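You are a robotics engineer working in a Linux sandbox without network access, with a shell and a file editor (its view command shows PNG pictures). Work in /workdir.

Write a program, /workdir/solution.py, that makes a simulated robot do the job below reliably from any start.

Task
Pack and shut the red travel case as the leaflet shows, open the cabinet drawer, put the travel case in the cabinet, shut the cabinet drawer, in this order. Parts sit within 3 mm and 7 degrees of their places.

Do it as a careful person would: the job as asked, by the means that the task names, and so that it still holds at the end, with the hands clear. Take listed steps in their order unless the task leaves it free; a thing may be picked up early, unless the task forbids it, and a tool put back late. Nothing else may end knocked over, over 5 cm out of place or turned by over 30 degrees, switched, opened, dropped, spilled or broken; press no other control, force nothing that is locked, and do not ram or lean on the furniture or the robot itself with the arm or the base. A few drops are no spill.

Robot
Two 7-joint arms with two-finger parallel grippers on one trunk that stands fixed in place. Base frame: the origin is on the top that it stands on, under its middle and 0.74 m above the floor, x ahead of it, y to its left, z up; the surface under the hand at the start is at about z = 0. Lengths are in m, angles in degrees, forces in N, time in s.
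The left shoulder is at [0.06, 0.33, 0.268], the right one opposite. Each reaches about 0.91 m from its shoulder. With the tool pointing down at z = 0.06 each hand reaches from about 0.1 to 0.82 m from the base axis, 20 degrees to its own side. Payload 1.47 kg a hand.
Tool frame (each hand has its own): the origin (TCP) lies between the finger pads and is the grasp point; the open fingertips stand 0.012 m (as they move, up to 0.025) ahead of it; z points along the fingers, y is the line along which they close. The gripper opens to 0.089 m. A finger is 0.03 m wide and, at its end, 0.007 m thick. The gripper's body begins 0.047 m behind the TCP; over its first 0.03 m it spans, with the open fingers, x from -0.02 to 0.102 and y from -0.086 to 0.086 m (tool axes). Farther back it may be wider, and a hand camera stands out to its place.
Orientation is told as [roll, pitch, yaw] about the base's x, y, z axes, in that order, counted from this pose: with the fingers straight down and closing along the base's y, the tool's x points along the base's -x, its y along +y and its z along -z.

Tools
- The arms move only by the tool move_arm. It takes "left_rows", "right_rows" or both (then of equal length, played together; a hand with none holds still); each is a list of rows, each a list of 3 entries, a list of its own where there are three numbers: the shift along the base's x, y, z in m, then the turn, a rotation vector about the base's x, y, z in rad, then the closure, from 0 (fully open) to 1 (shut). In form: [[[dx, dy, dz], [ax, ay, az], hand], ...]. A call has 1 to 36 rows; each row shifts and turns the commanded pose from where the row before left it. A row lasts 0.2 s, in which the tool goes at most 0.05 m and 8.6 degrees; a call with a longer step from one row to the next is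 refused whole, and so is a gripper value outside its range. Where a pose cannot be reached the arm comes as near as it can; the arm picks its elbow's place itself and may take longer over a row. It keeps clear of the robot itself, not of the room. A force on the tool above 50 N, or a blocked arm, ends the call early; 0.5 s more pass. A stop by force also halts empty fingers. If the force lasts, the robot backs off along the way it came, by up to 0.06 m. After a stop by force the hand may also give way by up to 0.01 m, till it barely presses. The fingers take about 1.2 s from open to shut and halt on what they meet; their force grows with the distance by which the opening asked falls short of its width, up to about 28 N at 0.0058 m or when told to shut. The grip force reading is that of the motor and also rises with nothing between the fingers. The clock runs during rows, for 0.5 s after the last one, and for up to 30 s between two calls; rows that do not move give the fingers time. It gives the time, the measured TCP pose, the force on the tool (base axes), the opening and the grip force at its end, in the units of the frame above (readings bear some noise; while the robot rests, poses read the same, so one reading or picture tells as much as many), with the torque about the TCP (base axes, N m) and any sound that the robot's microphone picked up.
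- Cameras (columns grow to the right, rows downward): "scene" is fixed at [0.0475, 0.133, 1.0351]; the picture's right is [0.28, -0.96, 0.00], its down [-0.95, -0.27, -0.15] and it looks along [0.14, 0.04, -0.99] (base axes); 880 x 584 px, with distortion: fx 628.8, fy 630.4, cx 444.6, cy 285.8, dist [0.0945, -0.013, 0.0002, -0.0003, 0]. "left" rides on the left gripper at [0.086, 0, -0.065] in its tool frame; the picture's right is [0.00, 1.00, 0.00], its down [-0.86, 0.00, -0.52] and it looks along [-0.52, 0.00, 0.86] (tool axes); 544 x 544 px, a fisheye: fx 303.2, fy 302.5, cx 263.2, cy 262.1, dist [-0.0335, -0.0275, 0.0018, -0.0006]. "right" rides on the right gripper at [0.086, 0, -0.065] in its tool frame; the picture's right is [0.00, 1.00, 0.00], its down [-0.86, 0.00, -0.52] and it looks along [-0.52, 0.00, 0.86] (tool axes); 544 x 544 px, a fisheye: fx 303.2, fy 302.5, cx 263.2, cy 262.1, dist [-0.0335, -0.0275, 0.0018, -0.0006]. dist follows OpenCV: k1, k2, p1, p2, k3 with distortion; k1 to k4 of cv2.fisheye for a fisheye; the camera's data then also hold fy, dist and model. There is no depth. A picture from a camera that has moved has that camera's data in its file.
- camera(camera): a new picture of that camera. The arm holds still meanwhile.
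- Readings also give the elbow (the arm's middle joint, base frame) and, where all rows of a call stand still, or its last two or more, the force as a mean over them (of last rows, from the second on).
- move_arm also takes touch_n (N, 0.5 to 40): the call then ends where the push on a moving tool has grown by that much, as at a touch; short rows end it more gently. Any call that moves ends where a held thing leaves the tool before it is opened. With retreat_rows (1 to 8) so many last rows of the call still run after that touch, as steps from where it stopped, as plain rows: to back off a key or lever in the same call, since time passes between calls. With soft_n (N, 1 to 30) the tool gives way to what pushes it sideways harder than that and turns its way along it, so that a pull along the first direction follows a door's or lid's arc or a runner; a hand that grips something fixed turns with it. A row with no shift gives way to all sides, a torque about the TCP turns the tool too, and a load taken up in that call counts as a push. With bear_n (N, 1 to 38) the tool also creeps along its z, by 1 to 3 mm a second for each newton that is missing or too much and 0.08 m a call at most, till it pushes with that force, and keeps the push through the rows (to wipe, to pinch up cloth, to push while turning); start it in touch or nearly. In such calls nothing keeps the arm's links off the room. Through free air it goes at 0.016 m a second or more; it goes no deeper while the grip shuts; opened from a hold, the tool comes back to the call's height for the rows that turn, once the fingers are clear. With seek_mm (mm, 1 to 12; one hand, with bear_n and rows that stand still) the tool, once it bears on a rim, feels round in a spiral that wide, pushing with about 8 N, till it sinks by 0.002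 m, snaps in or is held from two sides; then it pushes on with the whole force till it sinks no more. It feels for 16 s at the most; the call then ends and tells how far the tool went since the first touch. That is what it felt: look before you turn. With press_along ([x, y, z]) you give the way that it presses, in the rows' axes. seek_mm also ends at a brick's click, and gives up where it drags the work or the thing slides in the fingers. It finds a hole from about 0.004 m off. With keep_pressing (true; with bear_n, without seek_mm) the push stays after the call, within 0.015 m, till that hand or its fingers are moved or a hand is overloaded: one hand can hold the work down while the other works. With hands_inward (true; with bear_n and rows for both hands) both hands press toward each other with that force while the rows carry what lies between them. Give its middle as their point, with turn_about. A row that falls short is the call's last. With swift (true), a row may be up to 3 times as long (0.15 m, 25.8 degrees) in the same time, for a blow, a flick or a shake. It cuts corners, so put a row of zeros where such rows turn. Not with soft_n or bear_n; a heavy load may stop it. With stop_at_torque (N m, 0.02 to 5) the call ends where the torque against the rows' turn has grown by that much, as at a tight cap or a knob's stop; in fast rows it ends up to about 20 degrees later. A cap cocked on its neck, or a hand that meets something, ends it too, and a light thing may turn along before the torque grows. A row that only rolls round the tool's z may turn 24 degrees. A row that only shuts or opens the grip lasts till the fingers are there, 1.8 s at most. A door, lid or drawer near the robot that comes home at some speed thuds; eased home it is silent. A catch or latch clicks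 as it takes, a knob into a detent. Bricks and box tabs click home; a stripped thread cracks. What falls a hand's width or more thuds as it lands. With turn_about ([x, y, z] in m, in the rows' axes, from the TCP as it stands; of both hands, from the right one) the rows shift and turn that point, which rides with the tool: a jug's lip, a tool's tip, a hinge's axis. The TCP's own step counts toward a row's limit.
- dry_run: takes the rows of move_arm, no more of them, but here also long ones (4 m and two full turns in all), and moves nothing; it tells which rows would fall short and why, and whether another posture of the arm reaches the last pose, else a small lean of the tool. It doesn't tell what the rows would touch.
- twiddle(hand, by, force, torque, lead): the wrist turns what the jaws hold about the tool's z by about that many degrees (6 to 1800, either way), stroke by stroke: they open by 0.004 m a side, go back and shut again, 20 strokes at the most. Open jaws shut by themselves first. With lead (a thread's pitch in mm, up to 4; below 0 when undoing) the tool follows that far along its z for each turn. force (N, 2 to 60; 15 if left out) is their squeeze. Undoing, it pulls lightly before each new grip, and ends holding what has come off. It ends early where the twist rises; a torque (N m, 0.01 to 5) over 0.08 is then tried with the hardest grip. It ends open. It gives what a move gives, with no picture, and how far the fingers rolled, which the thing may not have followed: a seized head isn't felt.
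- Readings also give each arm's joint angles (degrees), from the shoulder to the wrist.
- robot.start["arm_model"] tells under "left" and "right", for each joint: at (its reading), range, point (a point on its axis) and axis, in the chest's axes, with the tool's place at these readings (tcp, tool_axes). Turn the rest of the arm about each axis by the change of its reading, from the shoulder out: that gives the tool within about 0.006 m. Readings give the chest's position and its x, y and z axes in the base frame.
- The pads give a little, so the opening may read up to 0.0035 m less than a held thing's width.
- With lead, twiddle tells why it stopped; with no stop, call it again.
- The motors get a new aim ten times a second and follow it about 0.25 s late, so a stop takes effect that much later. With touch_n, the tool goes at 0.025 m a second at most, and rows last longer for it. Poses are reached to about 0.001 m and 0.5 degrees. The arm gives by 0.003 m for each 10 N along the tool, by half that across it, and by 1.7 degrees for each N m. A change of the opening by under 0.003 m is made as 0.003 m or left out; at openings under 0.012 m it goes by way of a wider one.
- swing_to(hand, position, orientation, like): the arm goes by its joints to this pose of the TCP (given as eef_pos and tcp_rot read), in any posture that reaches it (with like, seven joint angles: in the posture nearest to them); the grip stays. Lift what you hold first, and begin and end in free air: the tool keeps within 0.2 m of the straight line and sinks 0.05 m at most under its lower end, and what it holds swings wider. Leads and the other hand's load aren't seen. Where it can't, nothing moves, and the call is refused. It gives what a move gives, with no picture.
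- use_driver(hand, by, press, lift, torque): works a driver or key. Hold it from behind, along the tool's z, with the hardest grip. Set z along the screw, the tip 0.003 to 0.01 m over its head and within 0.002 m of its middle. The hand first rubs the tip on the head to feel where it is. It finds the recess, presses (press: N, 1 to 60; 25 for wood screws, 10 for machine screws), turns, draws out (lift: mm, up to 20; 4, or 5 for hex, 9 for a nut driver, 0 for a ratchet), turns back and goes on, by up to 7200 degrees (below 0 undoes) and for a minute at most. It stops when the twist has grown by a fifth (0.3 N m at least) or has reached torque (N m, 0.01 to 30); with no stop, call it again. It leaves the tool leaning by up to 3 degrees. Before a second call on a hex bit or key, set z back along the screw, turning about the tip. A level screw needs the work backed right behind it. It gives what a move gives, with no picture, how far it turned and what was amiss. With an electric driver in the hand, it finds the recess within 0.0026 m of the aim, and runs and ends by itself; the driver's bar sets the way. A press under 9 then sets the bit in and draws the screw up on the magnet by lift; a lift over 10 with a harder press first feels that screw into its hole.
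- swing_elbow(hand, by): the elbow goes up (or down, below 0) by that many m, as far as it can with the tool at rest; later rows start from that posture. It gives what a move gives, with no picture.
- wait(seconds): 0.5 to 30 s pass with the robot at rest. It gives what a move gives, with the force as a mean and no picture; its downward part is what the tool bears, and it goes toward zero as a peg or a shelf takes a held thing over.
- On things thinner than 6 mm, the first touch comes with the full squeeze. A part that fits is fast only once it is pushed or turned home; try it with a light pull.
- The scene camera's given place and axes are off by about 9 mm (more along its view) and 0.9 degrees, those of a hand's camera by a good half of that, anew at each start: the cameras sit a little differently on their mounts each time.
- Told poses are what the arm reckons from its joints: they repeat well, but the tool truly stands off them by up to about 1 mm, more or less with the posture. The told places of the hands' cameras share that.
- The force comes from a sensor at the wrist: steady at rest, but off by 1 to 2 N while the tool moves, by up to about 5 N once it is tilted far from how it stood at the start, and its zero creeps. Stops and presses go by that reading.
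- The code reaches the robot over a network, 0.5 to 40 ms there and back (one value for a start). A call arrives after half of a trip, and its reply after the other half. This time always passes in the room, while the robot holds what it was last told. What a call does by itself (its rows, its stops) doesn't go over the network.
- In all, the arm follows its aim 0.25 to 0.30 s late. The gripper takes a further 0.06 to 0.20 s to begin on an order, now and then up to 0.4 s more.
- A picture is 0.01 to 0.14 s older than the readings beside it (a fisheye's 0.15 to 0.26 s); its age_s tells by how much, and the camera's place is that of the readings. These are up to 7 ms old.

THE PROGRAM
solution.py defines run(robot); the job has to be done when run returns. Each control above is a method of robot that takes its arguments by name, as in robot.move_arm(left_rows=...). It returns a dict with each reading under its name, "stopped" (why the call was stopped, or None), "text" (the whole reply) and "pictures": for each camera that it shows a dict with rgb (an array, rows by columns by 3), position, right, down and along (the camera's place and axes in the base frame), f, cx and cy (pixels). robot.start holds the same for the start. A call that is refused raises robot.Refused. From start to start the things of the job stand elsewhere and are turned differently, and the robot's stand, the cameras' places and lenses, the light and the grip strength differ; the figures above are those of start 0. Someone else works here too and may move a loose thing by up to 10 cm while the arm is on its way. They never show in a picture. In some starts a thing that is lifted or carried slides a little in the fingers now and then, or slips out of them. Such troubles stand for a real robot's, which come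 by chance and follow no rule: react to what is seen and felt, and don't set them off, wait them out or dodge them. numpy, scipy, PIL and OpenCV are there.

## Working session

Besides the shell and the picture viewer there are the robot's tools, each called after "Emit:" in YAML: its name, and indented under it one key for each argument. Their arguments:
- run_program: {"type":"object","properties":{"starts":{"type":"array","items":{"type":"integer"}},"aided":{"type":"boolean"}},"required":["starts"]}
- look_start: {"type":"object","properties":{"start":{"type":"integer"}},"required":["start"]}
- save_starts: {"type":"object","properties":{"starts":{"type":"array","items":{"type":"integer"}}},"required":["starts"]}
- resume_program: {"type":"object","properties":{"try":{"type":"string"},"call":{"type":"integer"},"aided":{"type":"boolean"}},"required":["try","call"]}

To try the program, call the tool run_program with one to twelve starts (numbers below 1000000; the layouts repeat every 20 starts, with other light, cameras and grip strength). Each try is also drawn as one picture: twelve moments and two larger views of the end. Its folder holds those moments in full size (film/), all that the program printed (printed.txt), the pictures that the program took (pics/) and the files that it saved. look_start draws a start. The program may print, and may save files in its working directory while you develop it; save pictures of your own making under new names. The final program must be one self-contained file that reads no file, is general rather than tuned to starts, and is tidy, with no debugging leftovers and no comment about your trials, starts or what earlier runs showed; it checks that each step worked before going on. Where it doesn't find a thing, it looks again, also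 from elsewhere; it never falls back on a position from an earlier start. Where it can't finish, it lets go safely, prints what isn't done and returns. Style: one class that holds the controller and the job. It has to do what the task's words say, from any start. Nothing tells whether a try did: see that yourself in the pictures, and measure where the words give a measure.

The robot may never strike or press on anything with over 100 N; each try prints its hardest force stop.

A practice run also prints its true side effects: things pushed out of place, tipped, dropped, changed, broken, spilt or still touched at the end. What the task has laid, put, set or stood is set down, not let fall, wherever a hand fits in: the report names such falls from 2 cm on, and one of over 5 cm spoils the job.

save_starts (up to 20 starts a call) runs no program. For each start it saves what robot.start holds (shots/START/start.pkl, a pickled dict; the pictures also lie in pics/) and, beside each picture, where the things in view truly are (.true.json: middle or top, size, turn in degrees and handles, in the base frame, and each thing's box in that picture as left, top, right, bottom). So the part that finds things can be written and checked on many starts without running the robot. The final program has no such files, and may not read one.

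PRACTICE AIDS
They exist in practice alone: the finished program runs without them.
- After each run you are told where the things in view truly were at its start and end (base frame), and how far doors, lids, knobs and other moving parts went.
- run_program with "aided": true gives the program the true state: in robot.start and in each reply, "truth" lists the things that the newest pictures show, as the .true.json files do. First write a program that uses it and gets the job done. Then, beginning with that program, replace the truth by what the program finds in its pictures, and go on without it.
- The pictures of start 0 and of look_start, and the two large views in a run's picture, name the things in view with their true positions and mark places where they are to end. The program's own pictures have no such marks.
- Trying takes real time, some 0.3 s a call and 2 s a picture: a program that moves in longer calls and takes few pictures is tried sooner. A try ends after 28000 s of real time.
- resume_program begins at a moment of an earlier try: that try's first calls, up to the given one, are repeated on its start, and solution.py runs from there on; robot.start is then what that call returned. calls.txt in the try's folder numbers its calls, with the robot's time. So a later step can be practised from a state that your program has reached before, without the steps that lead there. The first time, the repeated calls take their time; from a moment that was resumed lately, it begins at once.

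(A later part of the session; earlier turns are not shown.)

Emit:
resume_program:
  try: "024_start13"
  call: 40

```text
start 13: the program ran to its end; ended at 58 s after 80 calls; force stops 0; side effects: none; picture: runs/032_start13/film.png
truly, at the start (base frame, m): travel case middle [0.217, -0.016, 0.007], turned 0.0 degrees; knurled cuticle pusher middle [0.36, -0.211, 0.02], turned -95.0 degrees; brass ear pick middle [0.456, -0.22, 0.02], turned -95.0 degrees; pocket nail file middle [0.392, -0.214, 0.02], turned -95.0 degrees; fingernail clipper middle [0.328, -0.208, 0.021], turned -95.0 degrees; slant tweezers middle [0.488, -0.222, 0.021], turned -95.0 degrees; toenail clipper middle [0.424, -0.217, 0.022], turned -95.0 degrees; cabinet drawer middle [0.388, 0.283, 0.034], slid to 0.0 (shut 0.0, open 0.135); one drawer cabinet middle [0.416, 0.288, 0.046], turned -80.0 degrees; tool rest middle [0.408, -0.215, 0.009], turned -95.0 degrees; travel case lid middle [0.217, 0.042, 0.004], turned to 180.0 degrees (shut 0.0, open 180.0); knurled cuticle pusher elastic middle [0.195, 0.058, 0.009], slid to -0.0 (shut 0.0, open 0.004); brass ear pick elastic middle [0.195, 0.042, 0.009], slid to -0.0 (shut 0.0, open 0.004); manicure leaflet middle [0.643, -0.111, 0.133], turned -95.0 degrees; pocket nail file elastic middle [0.195, 0.025, 0.009], slid to -0.0 (shut 0.0, open 0.004); toenail clipper elastic middle [0.195, -0.032, 0.008], slid to -0.0 (shut 0.0, open 0.004)
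truly, at the end (base frame, m): travel case middle [0.217, -0.016, 0.007], turned 0.0 degrees; knurled cuticle pusher middle [0.36, -0.211, 0.02], turned -95.0 degrees; brass ear pick middle [0.456, -0.22, 0.02], turned -95.0 degrees; pocket nail file middle [0.392, -0.214, 0.02], turned -95.0 degrees; fingernail clipper middle [0.328, -0.208, 0.021], turned -95.0 degrees; slant tweezers middle [0.488, -0.222, 0.021], turned -95.0 degrees; toenail clipper middle [0.424, -0.217, 0.022], turned -95.0 degrees; cabinet drawer middle [0.388, 0.283, 0.034], slid to 0.0 (shut 0.0, open 0.135); toenail clipper elastic middle [0.195, -0.032, 0.008], slid to -0.0 (shut 0.0, open 0.004); slant tweezers elastic middle [0.195, -0.015, 0.007], slid to -0.0 (shut 0.0, open 0.004); fingernail clipper elastic middle [0.195, 0.001, 0.007], slid to -0.0 (shut 0.0, open 0.004); pocket nail file elastic middle [0.195, 0.025, 0.009], slid to -0.0 (shut 0.0, open 0.004); travel case lid middle [0.217, 0.042, 0.004], turned to 180.0 degrees (shut 0.0, open 180.0); brass ear pick elastic middle [0.195, 0.042, 0.009], slid to -0.0 (shut 0.0, open 0.004); knurled cuticle pusher elastic middle [0.195, 0.058, 0.009], slid to -0.0 (shut 0.0, open 0.004); tool rest middle [0.408, -0.215, 0.009], turned -95.0 degrees
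truly, parts that move: cabinet drawer slides from 0 (shut) to 135 (open) mm: 0 at the start, 0 to 0 on the way, 0 at the end; travel case lid turns from 0 (shut) to 180 (open) degrees: 180 at the start, 180 to 180 on the way, 180 at the end; knurled cuticle pusher elastic slides from 0 (shut) to 4 (open) mm: -0 at the start, -0 to -0 on the way, -0 at the end; brass ear pick elastic slides from 0 (shut) to 4 (open) mm: -0 at the start, -0 to -0 on the way, -0 at the end; pocket nail file elastic slides from 0 (shut) to 4 (open) mm: -0 at the start, -0 to -0 on the way, -0 at the end; toenail clipper elastic slides from 0 (shut) to 4 (open) mm: -0 at the start, -0 to -0 on the way, -0 at the end; slant tweezers elastic slides from 0 (shut) to 4 (open) mm: -0 at the start, -0 to -0 on the way, -0 at the end; fingernail clipper elastic slides from 0 (shut) to 4 (open) mm: -0 at the start, -0 to -0 on the way, -0 at the end
```

```bash
cd /workdir && cat runs/032*/log.txt | tr -d "',"
```

```text
left col -25 55 [175/2/body 140/-17/body 155/16/body 150/22/arm 250/18/arm]
left col -25 150 [205/20/arm 185/25/arm 160/11/arm 165/37/arm 210/-21/arm]
left col -25 250 [160/-24/arm 135/-24/arm 170/21/arm 135/8/arm 240/8/arm]
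left col -25 330 [120/-64/arm 120/-39/arm 110/-39/arm ok-7 130/-101/arm]
left col -65 55 [175/2/arm 135/-22/body 175/26/arm 175/26/arm 260/28/arm]
left col -65 150 [235/17/arm 210/11/arm 195/21/arm 190/22/arm 260/28/arm]
left col -65 250 [245/18/arm 200/15/arm 225/17/arm 195/21/arm 260/28/arm]
left col -65 330 [205/19/arm 145/-14/arm 195/21/arm 145/18/arm 255/23/arm]
pole 0 55 [ok-55 ok-40 95/-36/body ok-15 155/-69/body]
pole 0 150 [ok-67 ok-42 ok-47 ok-15 115/-109/body]
pole 0 250 [ok-62 ok-37 ok-47 ok-10 ok-109]
pole 0 330 [ok-62 ok-37 ok-42 ok-5 ok-109]
pole 50 55 [ok-51 ok-35 ok-60 way 155/-69/body]
pole 50 150 [260/27/arm 260/24/arm way 260/32/arm 125/-99/body]
pole 50 250 [way way way way way]
pole 50 330 [way way 260/-6/arm 260/32/arm way]
```

```bash
cd /workdir && ls && wc -l dev/*.py && cat dev/a_head.py dev/b_geo.py
```

```text
dev
pics
runs
shots
solution.py
start0
v
   119 dev/a_head.py
   142 dev/b_geo.py
    49 dev/base.py
   154 dev/c_vis.py
    30 dev/col.py
   112 dev/d_plan.py
    25 dev/e1.py
    25 dev/e10.py
    27 dev/e11.py
    33 dev/e12.py
    28 dev/e13.py
    23 dev/e14.py
    24 dev/e15.py
    12 dev/e16.py
    35 dev/e2.py
    23 dev/e3.py
    15 dev/e4.py
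    23 dev/e5.py
    16 dev/e6.py
    22 dev/e7.py
    26 dev/e8.py
    20 dev/e9.py
   644 dev/e_job.py
    67 dev/fit1.py
    33 dev/lay.py
  1171 dev/main.py
    59 dev/plan0.py
    18 dev/plan1.py
     6 dev/rs.py
    18 dev/sh.py
    99 dev/shim.py
    18 dev/t1.py
    16 dev/t2.py
     6 dev/t3.py
     7 dev/t4.py
    10 dev/t5.py
    16 dev/t6.py
    43 dev/vis.py
  3214 total
"""Pack the manicure set, shut its travel case and put the case away in the cabinet drawer.

Lengths are in mm and angles in degrees. A place is (x, y, yaw) on the table. A pose is
(x, y, z, yaw, pitch, roll) of a TCP: with all angles zero the fingers point down and the hand's
camera is on the side of the robot; a positive pitch raises the camera.
"""
from collections import namedtuple
from contextlib import suppress
from functools import partial
from itertools import product

import cv2
import numpy as np
from scipy.ndimage import gaussian_filter1d, map_coordinates
from scipy.optimize import least_squares
from scipy.spatial.transform import Rotation

Setback = RuntimeError

# ---------------------------------------------------------------------------------- the robot

SHOULDER = {'left': np.array([60., 330, 268]), 'right': np.array([60., -330, 268])}
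OTHER = {'left': 'right', 'right': 'left'}
SIDE = {'left': 1, 'right': -1}
PARK = {'left': np.array([210., 610, 300, -118, 0, 0]), 'right': np.array([210., -610, 300, 118, 0, 0])}
LOOKOUTS = [('right', 300, -170), ('left', 300, 250), ('right', 330, -400), ('left', 330, 470),
            ('right', 240, -60), ('left', 240, 100)]
COLUMNS = [(60, 330, 62), (60, -330, 62), (10, 0, 55)]  # x, y, radius
HAND_BALLS = np.array([[0, 0, 8, 17], [0, 42, -66, 30], [0, -42, -66, 30], [86, 0, -65, 21],
                       [0, 0, -120, 42], [0, 0, -180, 46], [0, 0, -247, 50]], float)  # x, y, z, radius
CAMERA = np.array([86., 0, -65])
SIGHT = np.array([-.309, 0, .951])  # the line of sight through the picture's free part
FULL_GAP = 88.8
FINGER = 7.  # thickness at the tip

# --------------------------------------------------------------------------------- the things

# The case's frame lies on the middle of its hinge, with y toward the lid. As the leaflet shows,
# each tool ends centred under the loop of its lane with its tip toward -x, the lid's tools first.
LOOP_X, LOOP_MOUTH = -22., -16.5
LID_FLOOR, BASE_FLOOR, RIM, HINGE, SHUT_HEIGHT = 6.7, 5., 13.4, 13.7, 27.5
HALF = 29.  # from the hinge to the middle of the shut case
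RAIL_TOP = 18.
DRAWER_TRAVEL, DRAWER_FLOOR, KNOB_Y = 135., 23.5, -111.
BODY_PITCHES = (0, 12, 25)  # of a grip across the shut case

# lane: y in the case; berth: y on the rest; profile: (x, half width) from the tip to the rear;
# grip and heel: x and height at which the fingertips hold and push the tool; feed: depth in the
# loop, first and last pitch and skew with which it is laid, so that the fingers clear the walls.
Tool = namedtuple('Tool', 'name lane floor berth length width height profile grip heel feed')
TOOLS = [
    Tool('cuticle pusher', 45.3, LID_FLOOR, -48, 80, 6, 4,
         [(-40, 1.2), (-35, 2.7), (-23, 1.2), (-17, 3), (24, 3), (27, 1.2), (34, 2), (40, .3)],
         (30, 0), (25, 1.3), (19, -7, -2, -4.5)),
    Tool('ear pick', 28.8, LID_FLOOR, 48, 74, 5, 4,
         [(-37, .8), (-32, 2), (-29, .9), (-15, .9), (-9, 2.5), (36, 2.5), (37, 1.5)],
         (30, 0), (37, .5), (21, -7, -2, 0)),
    Tool('nail file', 12.3, LID_FLOOR, -16, 80, 9, 4,
         [(-40, .3), (-32, 3), (-25, 4), (-10, 4.4), (35, 4.6), (40, 2)],
         (41, 0), (39.5, .5), (20, -7, -2, 5)),
    Tool('fingernail clipper', -12.3, BASE_FLOOR, -80, 52, 10, 7,
         [(-26, 1.5), (-20, 3.2), (-10, 4.6), (0, 5), (26, 5)],
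         (30, 3), (26, .8), (5, -10, -10, 0)),
    Tool('toenail clipper', -45.3, BASE_FLOOR, 16, 62, 12, 7,
         [(-31, 2), (-23, 4), (-12, 5.5), (0, 6), (31, 6)],
         (35, 3), (31, .8), (5, -8, -8, 0)),
    Tool('tweezers', -28.8, BASE_FLOOR, 80, 78, 8, 5,
         [(-39, 1.8), (-30, 3.3), (-20, 4.1), (15, 4.1), (39, 1.3)],
         (22, 0), (39, .5), (14, -6, -2, 0)),
]

# Boxes for keeping clear of things: half length along x, lowest y, highest y, top.
SOLIDS = {'case': [(70, -57, 57, 15)], 'shut case': [(70, -29, 29, 28)], 'rest': [(40, -100, 100, 25)],
          'cabinet': [(129, -94, 94, 92)], 'drawer': [(121, -89, 60, 77), (11, -118, -89, 55)]}


def rectangle(x0, x1, y0, y1):
    return np.array([[x0, y0], [x1, y0], [x1, y1], [x0, y1]], float)


def outline(corners, low, high, facing=1):
    """Stations (x, y, normal x, normal y, low z, high z) on the sides of a polygon."""
    stations = []
    for a, b in zip(corners, np.roll(corners, -1, 0)):
        length = np.linalg.norm(b - a)
        x, y = (b - a) / length
        stations += [[*(a + s * np.array([x, y])), facing * y, -facing * x, low, high]
                     for s in np.linspace(9, length - 9, 20 if length > 100 else 12)]
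    return np.array(stations)


def leaflet_strip(up, columns, half, weight):
    """A level strip of the leaflet's leaning face, that far up from its lower edge."""
    y = .47 * up - 96.5
    return Layer('pink', .88 * up, [rectangle(x - half, x + half, y - 5, y + 5) for x in columns], weight, 0)


# How things look from above: the cell of the finest search and layers of colour. A layer with a
# rim also asks that its colour ends at its polygons.
Layer = namedtuple('Layer', 'colour height polygons weight rim')
HALVES = [rectangle(-67.4, 67.4, 3.15, 54.2), rectangle(-67.4, 67.4, -54.2, -3.15)]
PATTERNS = {
    'case': (1, [Layer('red', 11, HALVES, 1, 10), Layer('black', 10, [rectangle(-27, -17, -52, 52)], .3, 0)]),
    'shut case': (1, [Layer('red', 22, [rectangle(-69, 69, -27.5, 27.5)], 1, 10)]),
    'rest': (1, [Layer('brown', 6, [rectangle(-40, 40, -100, 100)], 1, 10),
                 Layer('blue', 22, [rectangle(-36, 36, 77, 83)], .3, 0)]),
    'cabinet': (2, [Layer('orange', 92, [rectangle(-129, 129, -93.5, 93.5)], 1, 25)]),
    'knob': (.5, [Layer('brass', 44, [rectangle(-11, 11, -6, 6)], 1, 4)]),
    'leaflet': (2, [leaflet_strip(up, (-133, 0, 133), 45, .25) for up in (48, 95, 172, 205)]
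                + [leaflet_strip(up, (0,), 200, -.3) for up in (8, 137)]
                + [leaflet_strip(up, (-200, -67, 67, 200), 8, -.3) for up in (72, 190)]),
}
PATTERNS.update({tool.name: (.4, [Layer('light', .7 * tool.height, [
    np.array(tool.profile + [(x, -y) for x, y in tool.profile[::-1]], float)], 1, 2)]) for tool in TOOLS})

# Sharp edges for exact fits: the colour that ends at them, and their stations.
EDGES = {'case': ('green', np.vstack([outline(half, 11.7, RIM, -1) for half in HALVES])),
         'cabinet': ('orange', np.array([s for s in outline(rectangle(-129, 129, -93.5, 93.5), 86, 92) if s[1] < 30]))}


# ----------------------------------------------------------------------------------- geometry

def at(place, x=0., y=0., z=0., yaw=0., pitch=0., roll=0.):
    """Poses given in the frame of a place, in the base frame. All arguments broadcast."""
    place = np.asarray(place, float)
    cos, sin = np.cos(np.radians(place[..., 2])), np.sin(np.radians(place[..., 2]))
    return np.stack(np.broadcast_arrays(place[..., 0] + cos * x - sin * y, place[..., 1] + sin * x + cos * y,
                                        z, place[..., 2] + yaw, pitch, roll), -1)


def shifted(place, x=0., y=0., yaw=0.):
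    return at(place, x, y, 0., yaw)[..., [0, 1, 3]]


def local(place, points):
    """x and y of points in the frame of a place."""
    cos, sin = np.cos(np.radians(place[..., 2])), np.sin(np.radians(place[..., 2]))
    x, y = points[..., 0] - place[..., 0], points[..., 1] - place[..., 1]
    return cos * x + sin * y, cos * y - sin * x


def axes(pose):
    turn = Rotation.from_euler('ZYX', pose[..., 3:].reshape(-1, 3), degrees=True)
    return (turn.as_matrix() * [-1, 1, -1]).reshape(pose.shape[:-1] + (3, 3))


def by(pose, point):
    """The pose that brings this point of the tool frame to where `pose` has the TCP."""
    return np.concatenate([pose[..., :3] - axes(pose) @ np.asarray(point, float), pose[..., 3:]], -1)


def raised(pose, height):
    return pose + np.multiply.outer(height, [0, 0, 1, 0, 0, 0])


def wrap(angle):
    return (angle + 180) % 360 - 180


def ramp(value, zero, one):
    return np.clip((value - zero) / (one - zero), 0, 1)


def dot(a, b):
    return (a * b).sum(-1)


def unit(vector):
    return vector / (np.linalg.norm(vector, axis=-1, keepdims=True) + 1e-9)


def grid(*values):
    """All combinations of the values, one array for each argument."""
    return np.array(list(product(*values)), float).T


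def fingertip(gap):
    """How far the fingertips stand ahead of the TCP."""
    return 25.2 - (gap - 18) ** 2 / 390


def footprint(name, place):
    """Points on the table around a thing."""
    half, y0, y1, _ = SOLIDS[name][0]
    x, y = grid(np.linspace(-half, half, 4), np.linspace(y0, y1, 4))
    return at(np.asarray(place)[..., None, :], x, y)[..., :3]


def distance(points, name, place):
    """From points to a thing; below zero inside it."""
    x, y = local(place, points)
    z = points[..., 2] + 0 * x
    if name == 'leaflet':
        return np.max([abs(x) - 210, z - 265, .47 * z - .88 * (y + 97)], 0)
    sides = np.array([[abs(x) - half, np.maximum(y0 - y, y - y1), z - top] for half, y0, y1, top in SOLIDS[name]])
    return (np.linalg.norm(np.maximum(sides, 0), axis=1) + np.minimum(sides.max(1), 0)).min(0)


def clearance(points, things):
    """From points to the nearest of these things and the robot's columns."""
    shoulder = 15 * ramp(points[..., 2], 110, 150)
    return np.min([np.hypot(points[..., 0] - x, points[..., 1] - y) - radius - shoulder for x, y, radius in COLUMNS]
                  + [distance(points, name, place) for name, place in things.items()], 0)


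def posture(hand, pose):
    """With the elbow up: the wrist from the shoulder, the wrist's bend, and the last joint's angle."""
    frame = axes(pose)
    ahead = frame[..., 2]
    flange = pose[..., :3] - 246.7 * ahead - SHOULDER[hand]
    forearm = flange * [1, 1, 0]
    for _ in range(5):
        outward = unit(forearm - dot(forearm, ahead)[..., None] * ahead)
        wrist = flange - 76 * outward
        span = np.linalg.norm(wrist, axis=-1, keepdims=True)
        rise = np.arcsin(unit(wrist)[..., 2:]) + np.arccos(np.clip((span ** 2 - 34786) / (595.4 * span), -1, 1))
        elbow = 297.7 * (np.cos(rise) * unit(wrist * [1, 1, 0]) + np.sin(rise) * [0, 0, 1])
        forearm = unit(wrist - elbow) - [0, 0, .2]
    bend = np.arccos(np.clip(dot(unit(forearm), ahead), -1, 1))
    twist = np.arctan2(-dot(outward, frame[..., 1]), dot(outward, frame[..., 0]))
    return wrist, np.degrees(bend), np.degrees(twist)


def room(hand, pose, things, load=()):
    """The least margin of a pose to the arm's limits and to things; load: held points, tool frame."""
    wrist, bend, twist = posture(hand, pose)
    span = np.linalg.norm(wrist, axis=-1)
    balls = np.array([*HAND_BALLS, *([*point, 0] for point in load)])
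    centres = pose[..., None, :3] + np.einsum('...ij,kj->...ki', axes(pose), balls[:, :3])
    return np.min([span - 140, 635 - span, 2 * (bend - 10), 2 * (165 - bend), 2 * (172 - abs(twist)),
                   (clearance(centres, things) - balls[:, 3]).min(-1),
                   clearance(wrist + SHOULDER[hand], things) - 52], 0)


def bearing(hand, points):
    return np.degrees(np.arctan2(points[..., 1] - SHOULDER[hand][1], points[..., 0] - SHOULDER[hand][0]))


def winding(hand, pose):
    """A pose's angles with the yaw told from the shoulder, on the branch that the last joint takes."""
    twist = posture(hand, pose)[2]
    return np.r_[twist + wrap(bearing(hand, pose) - pose[3] - 180 - twist), pose[4:]]


def routes(hand, start, goal):
    """Ways that rise from one pose, go level and sink to another, with their costs: dearer if they
    go higher or lower than the higher end, are bowed, or turn first or last instead of on the way."""
    first, last = winding(hand, start), winding(hand, goal)
    way = goal[:2] - start[:2]
    steps = np.linspace(0, 1, int(max(np.linalg.norm(way) / 40, abs(last - first).max() / 7.5)) + 2)[:, None]
    timings = [(steps, steps, 0), (np.vstack([0 * steps, steps]), np.vstack([steps, 1 + 0 * steps]), 2),
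               (np.vstack([steps, 1 + 0 * steps]), np.vstack([0 * steps, steps]), 2)]
    low, high = sorted((start[2], goal[2]))
    heights = np.r_[high + np.array([0, 15, 35, 70, 120, 190, 270]), np.arange(low, high - 30, 50)]
    for height, bow, (gone, turned, cost) in product(heights, (0, 100, -100), timings):
        points = start[:2] + gone * way + bow * np.sin(np.pi * gone) * unit(way[::-1] * [-1, 1])
        angles = first + turned * (last - first)
        angles[:, 0] = bearing(hand, points) - angles[:, 0] - 180
        up, down = (raised(end, np.arange(45, height - end[2], 45)) for end in (start, goal))
        yield (np.vstack([up, np.c_[points, np.full(len(points), height), angles], down[::-1]]),
               cost + abs(height - high) / 40 + abs(bow) / 30)
```

```bash
cd /workdir && cat dev/c_vis.py dev/d_plan.py
```

```text
# ------------------------------------------------------------------------------------- vision

def colours(rgb):
    """How much each pixel has of the colours of the things, balanced on the grey table."""
    image = cv2.GaussianBlur(rgb.astype(np.float32), (0, 0), .7) + 1
    darkest, brightest = image.min(2), image.max(2)
    grey = (darkest > .62 * brightest) & (darkest > 60)
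    red, green, blue = np.moveaxis(image / (np.median(image[grey], 0) if grey.any() else 150), 2, 0)
    warm, yellow = np.log(red / green), np.log(green / blue)
    brass = ramp(yellow, .6, .9) * ramp(warm, .55, .4)
    return {'green': green,
            'red': ramp(warm, .3, .6) * ramp(yellow, .35, .15),
            'pink': ramp(warm, .08, .3) * ramp(yellow, .35, .15),
            'orange': ramp(warm, .3, .55) * ramp(yellow, .12, .35),
            'brass': brass,
            'brown': ramp(warm + yellow, .1, .25) * ramp(warm, .6, .45) * ramp(green, .6, .45),
            'blue': ramp(yellow, -.15, -.35),
            'black': ramp(warm, .6, .3) * ramp(green, .55, .4),
            'light': np.maximum(ramp(np.maximum(green, blue), .3, .55), brass)}


def make_view(picture, pose, gap, mount):
    """A hand's picture with its colours and the part of it that the gripper leaves free."""
    frame = Rotation.from_matrix([picture['right'], picture['down'], picture['along']]).as_matrix()
    view = {**picture, **colours(picture['rgb']), 'origin': 1000 * np.array(picture['position']),
            'frame': frame, 'mount': mount}
    rows, columns = np.indices(picture['rgb'].shape[:2])
    view['seen'] = np.float32((np.hypot(columns - picture['cx'], rows - picture['cy']) < 295) & (rows < 440))
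    tip, inner = fingertip(gap) + 3, gap / 2 - 2
    section = [(inner, tip), (inner + 13, tip), (inner + 22, tip - 35), (85, -47), (inner, -47)]
    for side in (1, -1):
        view = without(view, pose[:3] + [[x, side * y, z] for x in (-17, 17) for y, z in section] @ axes(pose).T)
    return view


def without(view, corners):
    """A view that disregards what a body with these corners covers."""
    return {**view, 'seen': cv2.fillConvexPoly(view['seen'].copy(), cv2.convexHull(np.int32(project(view, corners))), 0)}


def on_red(view):
    """A view in which whatever is not the case's lining counts as a tool's colour."""
    return {**view, 'light': 1 - view['red']}


def project(view, points):
    """Fisheye pixels of points; the view's mount corrects the camera's told place and axes."""
    turn = Rotation.from_rotvec(np.radians(view['mount'][3:])).as_matrix()
    x, y, z = np.moveaxis(((points - view['origin']) @ view['frame'].T - view['mount'][:3]) @ turn, -1, 0)
    radius = np.hypot(x, y) + 1e-9
    angle = np.minimum(np.arctan2(radius, z), 1.3)
    scale = angle * np.polyval([*view['dist'][::-1], 1], angle ** 2) / radius
    return np.stack([view['f'] * x * scale + view['cx'], view['fy'] * y * scale + view['cy']], -1)


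def top_view(views, colour, points):
    """The mean colour at a grid of points, and which of them any view shows."""
    total = count = 0
    for view in views:
        pixels = project(view, points).astype(np.float32)
        seen = cv2.remap(view['seen'], pixels, None, cv2.INTER_LINEAR)
        total = total + seen * cv2.remap(view[colour].astype(np.float32), pixels, None, cv2.INTER_LINEAR)
        count = count + seen
    return total / np.maximum(count, 1), np.minimum(count, 1)


def stencils(polygons, rim, cell, radius):
    """Weights over the inside of polygons and over a rim round them."""
    inside = np.zeros((8 * radius + 4,) * 2, np.uint8)
    cv2.fillPoly(inside, [np.int32(np.round(16 * (4 * (p / cell + radius) + 1.5))) for p in polygons], 1, shift=4)
    near = cv2.distanceTransform(1 - inside, cv2.DIST_L2, 5) <= 4 * rim / cell
    masks = [cv2.resize(np.float32(mask), None, fx=.25, fy=.25, interpolation=cv2.INTER_AREA)
             for mask in (inside, near & (inside == 0))]
    return [mask / max(mask.sum(), 1) for mask in masks]


def search(views, layers, centre, reach, yaws, cell, base):
    """The place on a grid round a centre at which the layers of a pattern fit best, and its score."""
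    radius = int(max(np.linalg.norm(np.vstack(layer.polygons), axis=1).max() + layer.rim
                     for layer in layers) / cell) + 2
    far_x, far_y = np.broadcast_to(np.int32(np.divide(reach, cell)), 2)
    y, x = cell * np.mgrid[-far_y - radius:far_y + radius + 1, -far_x - radius:far_x + radius + 1]
    parts = []
    for colour, height, polygons, weight, rim in layers:
        image, seen = top_view(views, colour, at(centre, x, y, base + height)[..., :3])
        if colour == 'light':  # a light tool can't be told from the bare table behind it
            telling = 1 - cv2.morphologyEx(image, cv2.MORPH_OPEN, np.ones((int(8 / cell) * 2 + 1,) * 2))
            image, seen = image * telling, seen * telling
        inside, around = stencils(polygons, rim, cell, radius)
        parts += [(2 * image - seen, weight * inside), (image, -weight * around)] if rim else [(image, weight * inside)]
    scores = []
    for yaw in yaws:
        turn = cv2.getRotationMatrix2D((radius, radius), -float(yaw), 1)
        scores.append(sum(cv2.matchTemplate(image, cv2.warpAffine(weights, turn, weights.shape), cv2.TM_CCORR)
                          for image, weights in parts))
    k, row, column = np.unravel_index(np.argmax(scores), np.shape(scores))
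    return shifted(centre, cell * (column - far_x), cell * (row - far_y), yaws[k]), scores[k][row, column]


def match(views, name, centre, reach, spread, base=0.):
    """Where a thing is within a reach and a spread of yaw from a place, and how well it fits (up to 1)."""
    cell, layers = PATTERNS[name]
    place, _ = search(views, layers, centre, reach, np.arange(-spread, spread + 1, 5), 4 * cell, base)
    return search(views, layers, place, 6 * cell, np.arange(-5, 5.1, .5) if spread else [0], cell, base)


def silhouette(view, stations, place):
    """Pixels and pixel normals of a thing's outline as the camera sees it."""
    x, y, nx, ny, low, high = stations.T
    foot, top, along, outside = project(view, np.array([
        at(place, x, y, low), at(place, x, y, high), at(place, x - ny, y + nx, high),
        at(place, x + nx, y + ny, high)])[..., :3])
    normals = unit((along - top)[:, ::-1] * [-1, 1])
    normals *= np.sign(dot(outside - top, normals))[:, None]
    return np.where((dot(foot - top, normals) > 0)[:, None], foot, top), normals


def trace(view, name, place, span):
    """The edges that a view shows within a span of pixels from a thing's outline."""
    colour, stations = EDGES[name]
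    pixels, normals = silhouette(view, stations, place)
    offsets = np.arange(-span, span + .1, .25)
    lines = (pixels[:, None] + offsets[:, None] * normals[:, None]).T[::-1]
    fall = -4 * gaussian_filter1d(map_coordinates(view[colour], lines, order=1), 2, axis=0, order=1)
    best = fall.argmax(0)
    clear = (map_coordinates(view['seen'], lines, order=1).min(0) > .9) & (fall.max(0) > .05)
    clear &= (best > 0) & (best < len(offsets) - 1)
    return stations[clear], (pixels + offsets[best, None] * normals)[clear], normals[clear]


def solve(views, traces, place, mount, freedom, scale):
    """The place and, as far as it is free, the camera's mount that fit traced edges; and the misfit."""
    def misfits(values):
        trial = mount + freedom * values[3:] * [5, 5, 5, .5, .5, .5]
        return np.concatenate([dot(silhouette({**view, 'mount': trial}, stations, place + values[:3])[0] - marks,
                                   normals) for view, (stations, marks, normals) in zip(views, traces)]
                              + [values * np.r_[.01, .01, .01, np.full(6, .3)]])

    result = least_squares(misfits, np.zeros(9), loss='cauchy', f_scale=scale, max_nfev=10 * len(views))
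    return (place + result.x[:3], mount + freedom * result.x[3:] * [5, 5, 5, .5, .5, .5],
            np.median(abs(result.fun)))


def fit(view, name, place, freedom=0):
    """Refine a place on a thing's edges. Gives it with the traced edges, or None if they don't fit."""
    mount = view['mount']
    for span in (12, 6, 3, 2):
        edges = trace({**view, 'mount': mount}, name, place, span)
        if len(edges[0]) < 20:
            return None
        place, mount, misfit = solve([view], [edges], place, mount, freedom, max(.5, span / 5))
    return (place, edges) if misfit < .8 else None


# ----------------------------------------------------------------- where the hands have to go

def sighting(point, span, yaw, pitch):
    """Poses from which the camera sees a point at that distance."""
    return by(at([*point[:2], 0], 0, 0, point[2], yaw, pitch), CAMERA + span * SIGHT)


def hinge_grip(case, x, flip):
    return at(case, x, 0, 34, flip)


def rest_grip(rest, end, flip):
    """Across the ends of the rails."""
    return at(rest, 0, 103 * end, 32, 90 + flip)


def holder(case, z):
    """With the fingertips on the rims at the case's front end."""
    return at(case, -81, 0, z, 0, -25)


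def lid_grip(case, lifted, side):
    """With a corner of the fingertips on the lid's end wall, when the lid is lifted by that angle."""
    cos, sin = np.cos(np.radians(lifted)), np.sin(np.radians(lifted))
    pitch = side * (46 + 8 * side - lifted)
    return by(at(case, 68.7, 36 * cos + 5.2 * sin, HINGE + 36 * sin - 5.2 * cos, 90 * side, pitch),
              [-15 * side, 0, 25.2])


def astride(case, ajar, flip):
    """The pose and gap with a finger on either side of the edge of a lid that is ajar by that angle."""
    cos, sin = np.cos(np.radians(ajar)), np.sin(np.radians(ajar))
    gap = (10 * cos + HINGE) / sin + 4
    return at(case, 35, gap / 2 - 57 * cos - 1, HINGE + 57 * sin - 10 + fingertip(gap), flip), gap


def body_grip(shut, base, flip, pitch):
    """Across the shut case, down over the walls of its lower half."""
    return by(at(shut, 0, 0, base + 8.5, flip, pitch), [0, 0, fingertip(56)])


def drawer_grips():
    """Grips in the drawer's frame, as (pose, gap before, width, least opening of the drawer)."""
    knob = [(by(at([0, 0, 0], 0, -114, 44, 90 * side, -side * lean, roll), [0, 0, 12]), 45, 22, 0)
            for side, lean, roll in product((1, -1), (10, 25), (0, 20, -20, 35, -35))]
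    panel = [(by(at([0, 0, 0], x, -83.5, 64, flip, pitch), [0, 0, 25]), 30, 12, 50)
             for x, flip, pitch in product((0, 70, -70), (0, 180), (0, 25))]
    return knob + panel


def packing_room(case, things):
    """The least margin of both hands' work at the open case."""
    work = [('left', holder(case, 32)), ('right', at(case, 41, 0, 75))]
    work += [('right', at(case, x, y, 32, yaw)) for y in (-40, 40) for x, yaw in ((45, 0), (55, -90), (12, -90))]
    return np.min([room(hand, pose, things) for hand, pose in work]
                  + [clearance(footprint('case', case), things).min(-1)], 0)


def lid_room(hand, case, things):
    """The margin of a hand that raises and lowers the lid."""
    raising = [np.min([room(hand, lid_grip(case, lifted, side), things) for lifted in range(0, 103, 17)], 0)
               for side in (1, -1)]
    lowering = [room(hand, astride(case, 30, flip)[0], things) for flip in (0, 180)]
    return np.minimum(np.max(raising, 0), np.max(lowering, 0))


def drawer_strokes(cabinet, out, goal, things):
    """Ways to slide the drawer toward a goal as (hand, poses, gap, width, how far out at the end),
    first those that get farthest and have most room."""
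    stops, strokes = np.linspace(out, goal, 12), []
    for hand, (grip, gap, width, least) in product(SIDE, drawer_grips()):
        poses = at(shifted(cabinet, 0, -stops), *grip)
        margins = np.minimum.accumulate(np.minimum(room(hand, poses, things), np.where(stops < least, -1, 25)))
        count = (margins > 0).sum()
        if count > 1:
            worth = count + margins[count - 1] / 30 - abs(grip[5]) / 100
            strokes.append((-worth, (hand, poses[:count], gap, width, stops[count - 1])))
    return [stroke for _, stroke in sorted(strokes, key=lambda entry: entry[0])]


def drawer_limit(cabinet):
    """How far the drawer can come out without meeting a column of the robot."""
    stops = np.arange(DRAWER_TRAVEL + 1)
    free = np.min([distance(np.array([x, y, 0]), 'drawer', shifted(cabinet, 0, -stops)) - radius
                   for x, y, radius in COLUMNS], 0)
    return stops[free > -13].max(initial=0)


def berth_in_drawer(cabinet, out):
    """The place for the shut case at which a hand fits between the drawer's front and the cabinet."""
    return shifted(cabinet, 0, -163 + min((DRAWER_TRAVEL - out) / 2, 8))


def body_room(hand, shut, base, things):
    """The margin of the best grip across the shut case."""
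    return np.max([room(hand, body_grip(shut, base, flip, pitch), things)
                   for flip, pitch in product((0, 180), BODY_PITCHES)], 0)


def picking_room(rest, things):
    return np.min([room('right', at(rest, 35, y, z), things) for y in (-80, 0, 80) for z in (43, 90)], 0)


def sweep(start, goal):
    """Places along a straight slide, in the last but one axis."""
    return start + np.linspace(0, 1, 7)[:, None] * (goal - start)[..., None, :]


def spots(yaws):
    return grid(range(150, 451, 20), range(-260, 261, 20), yaws).T
```

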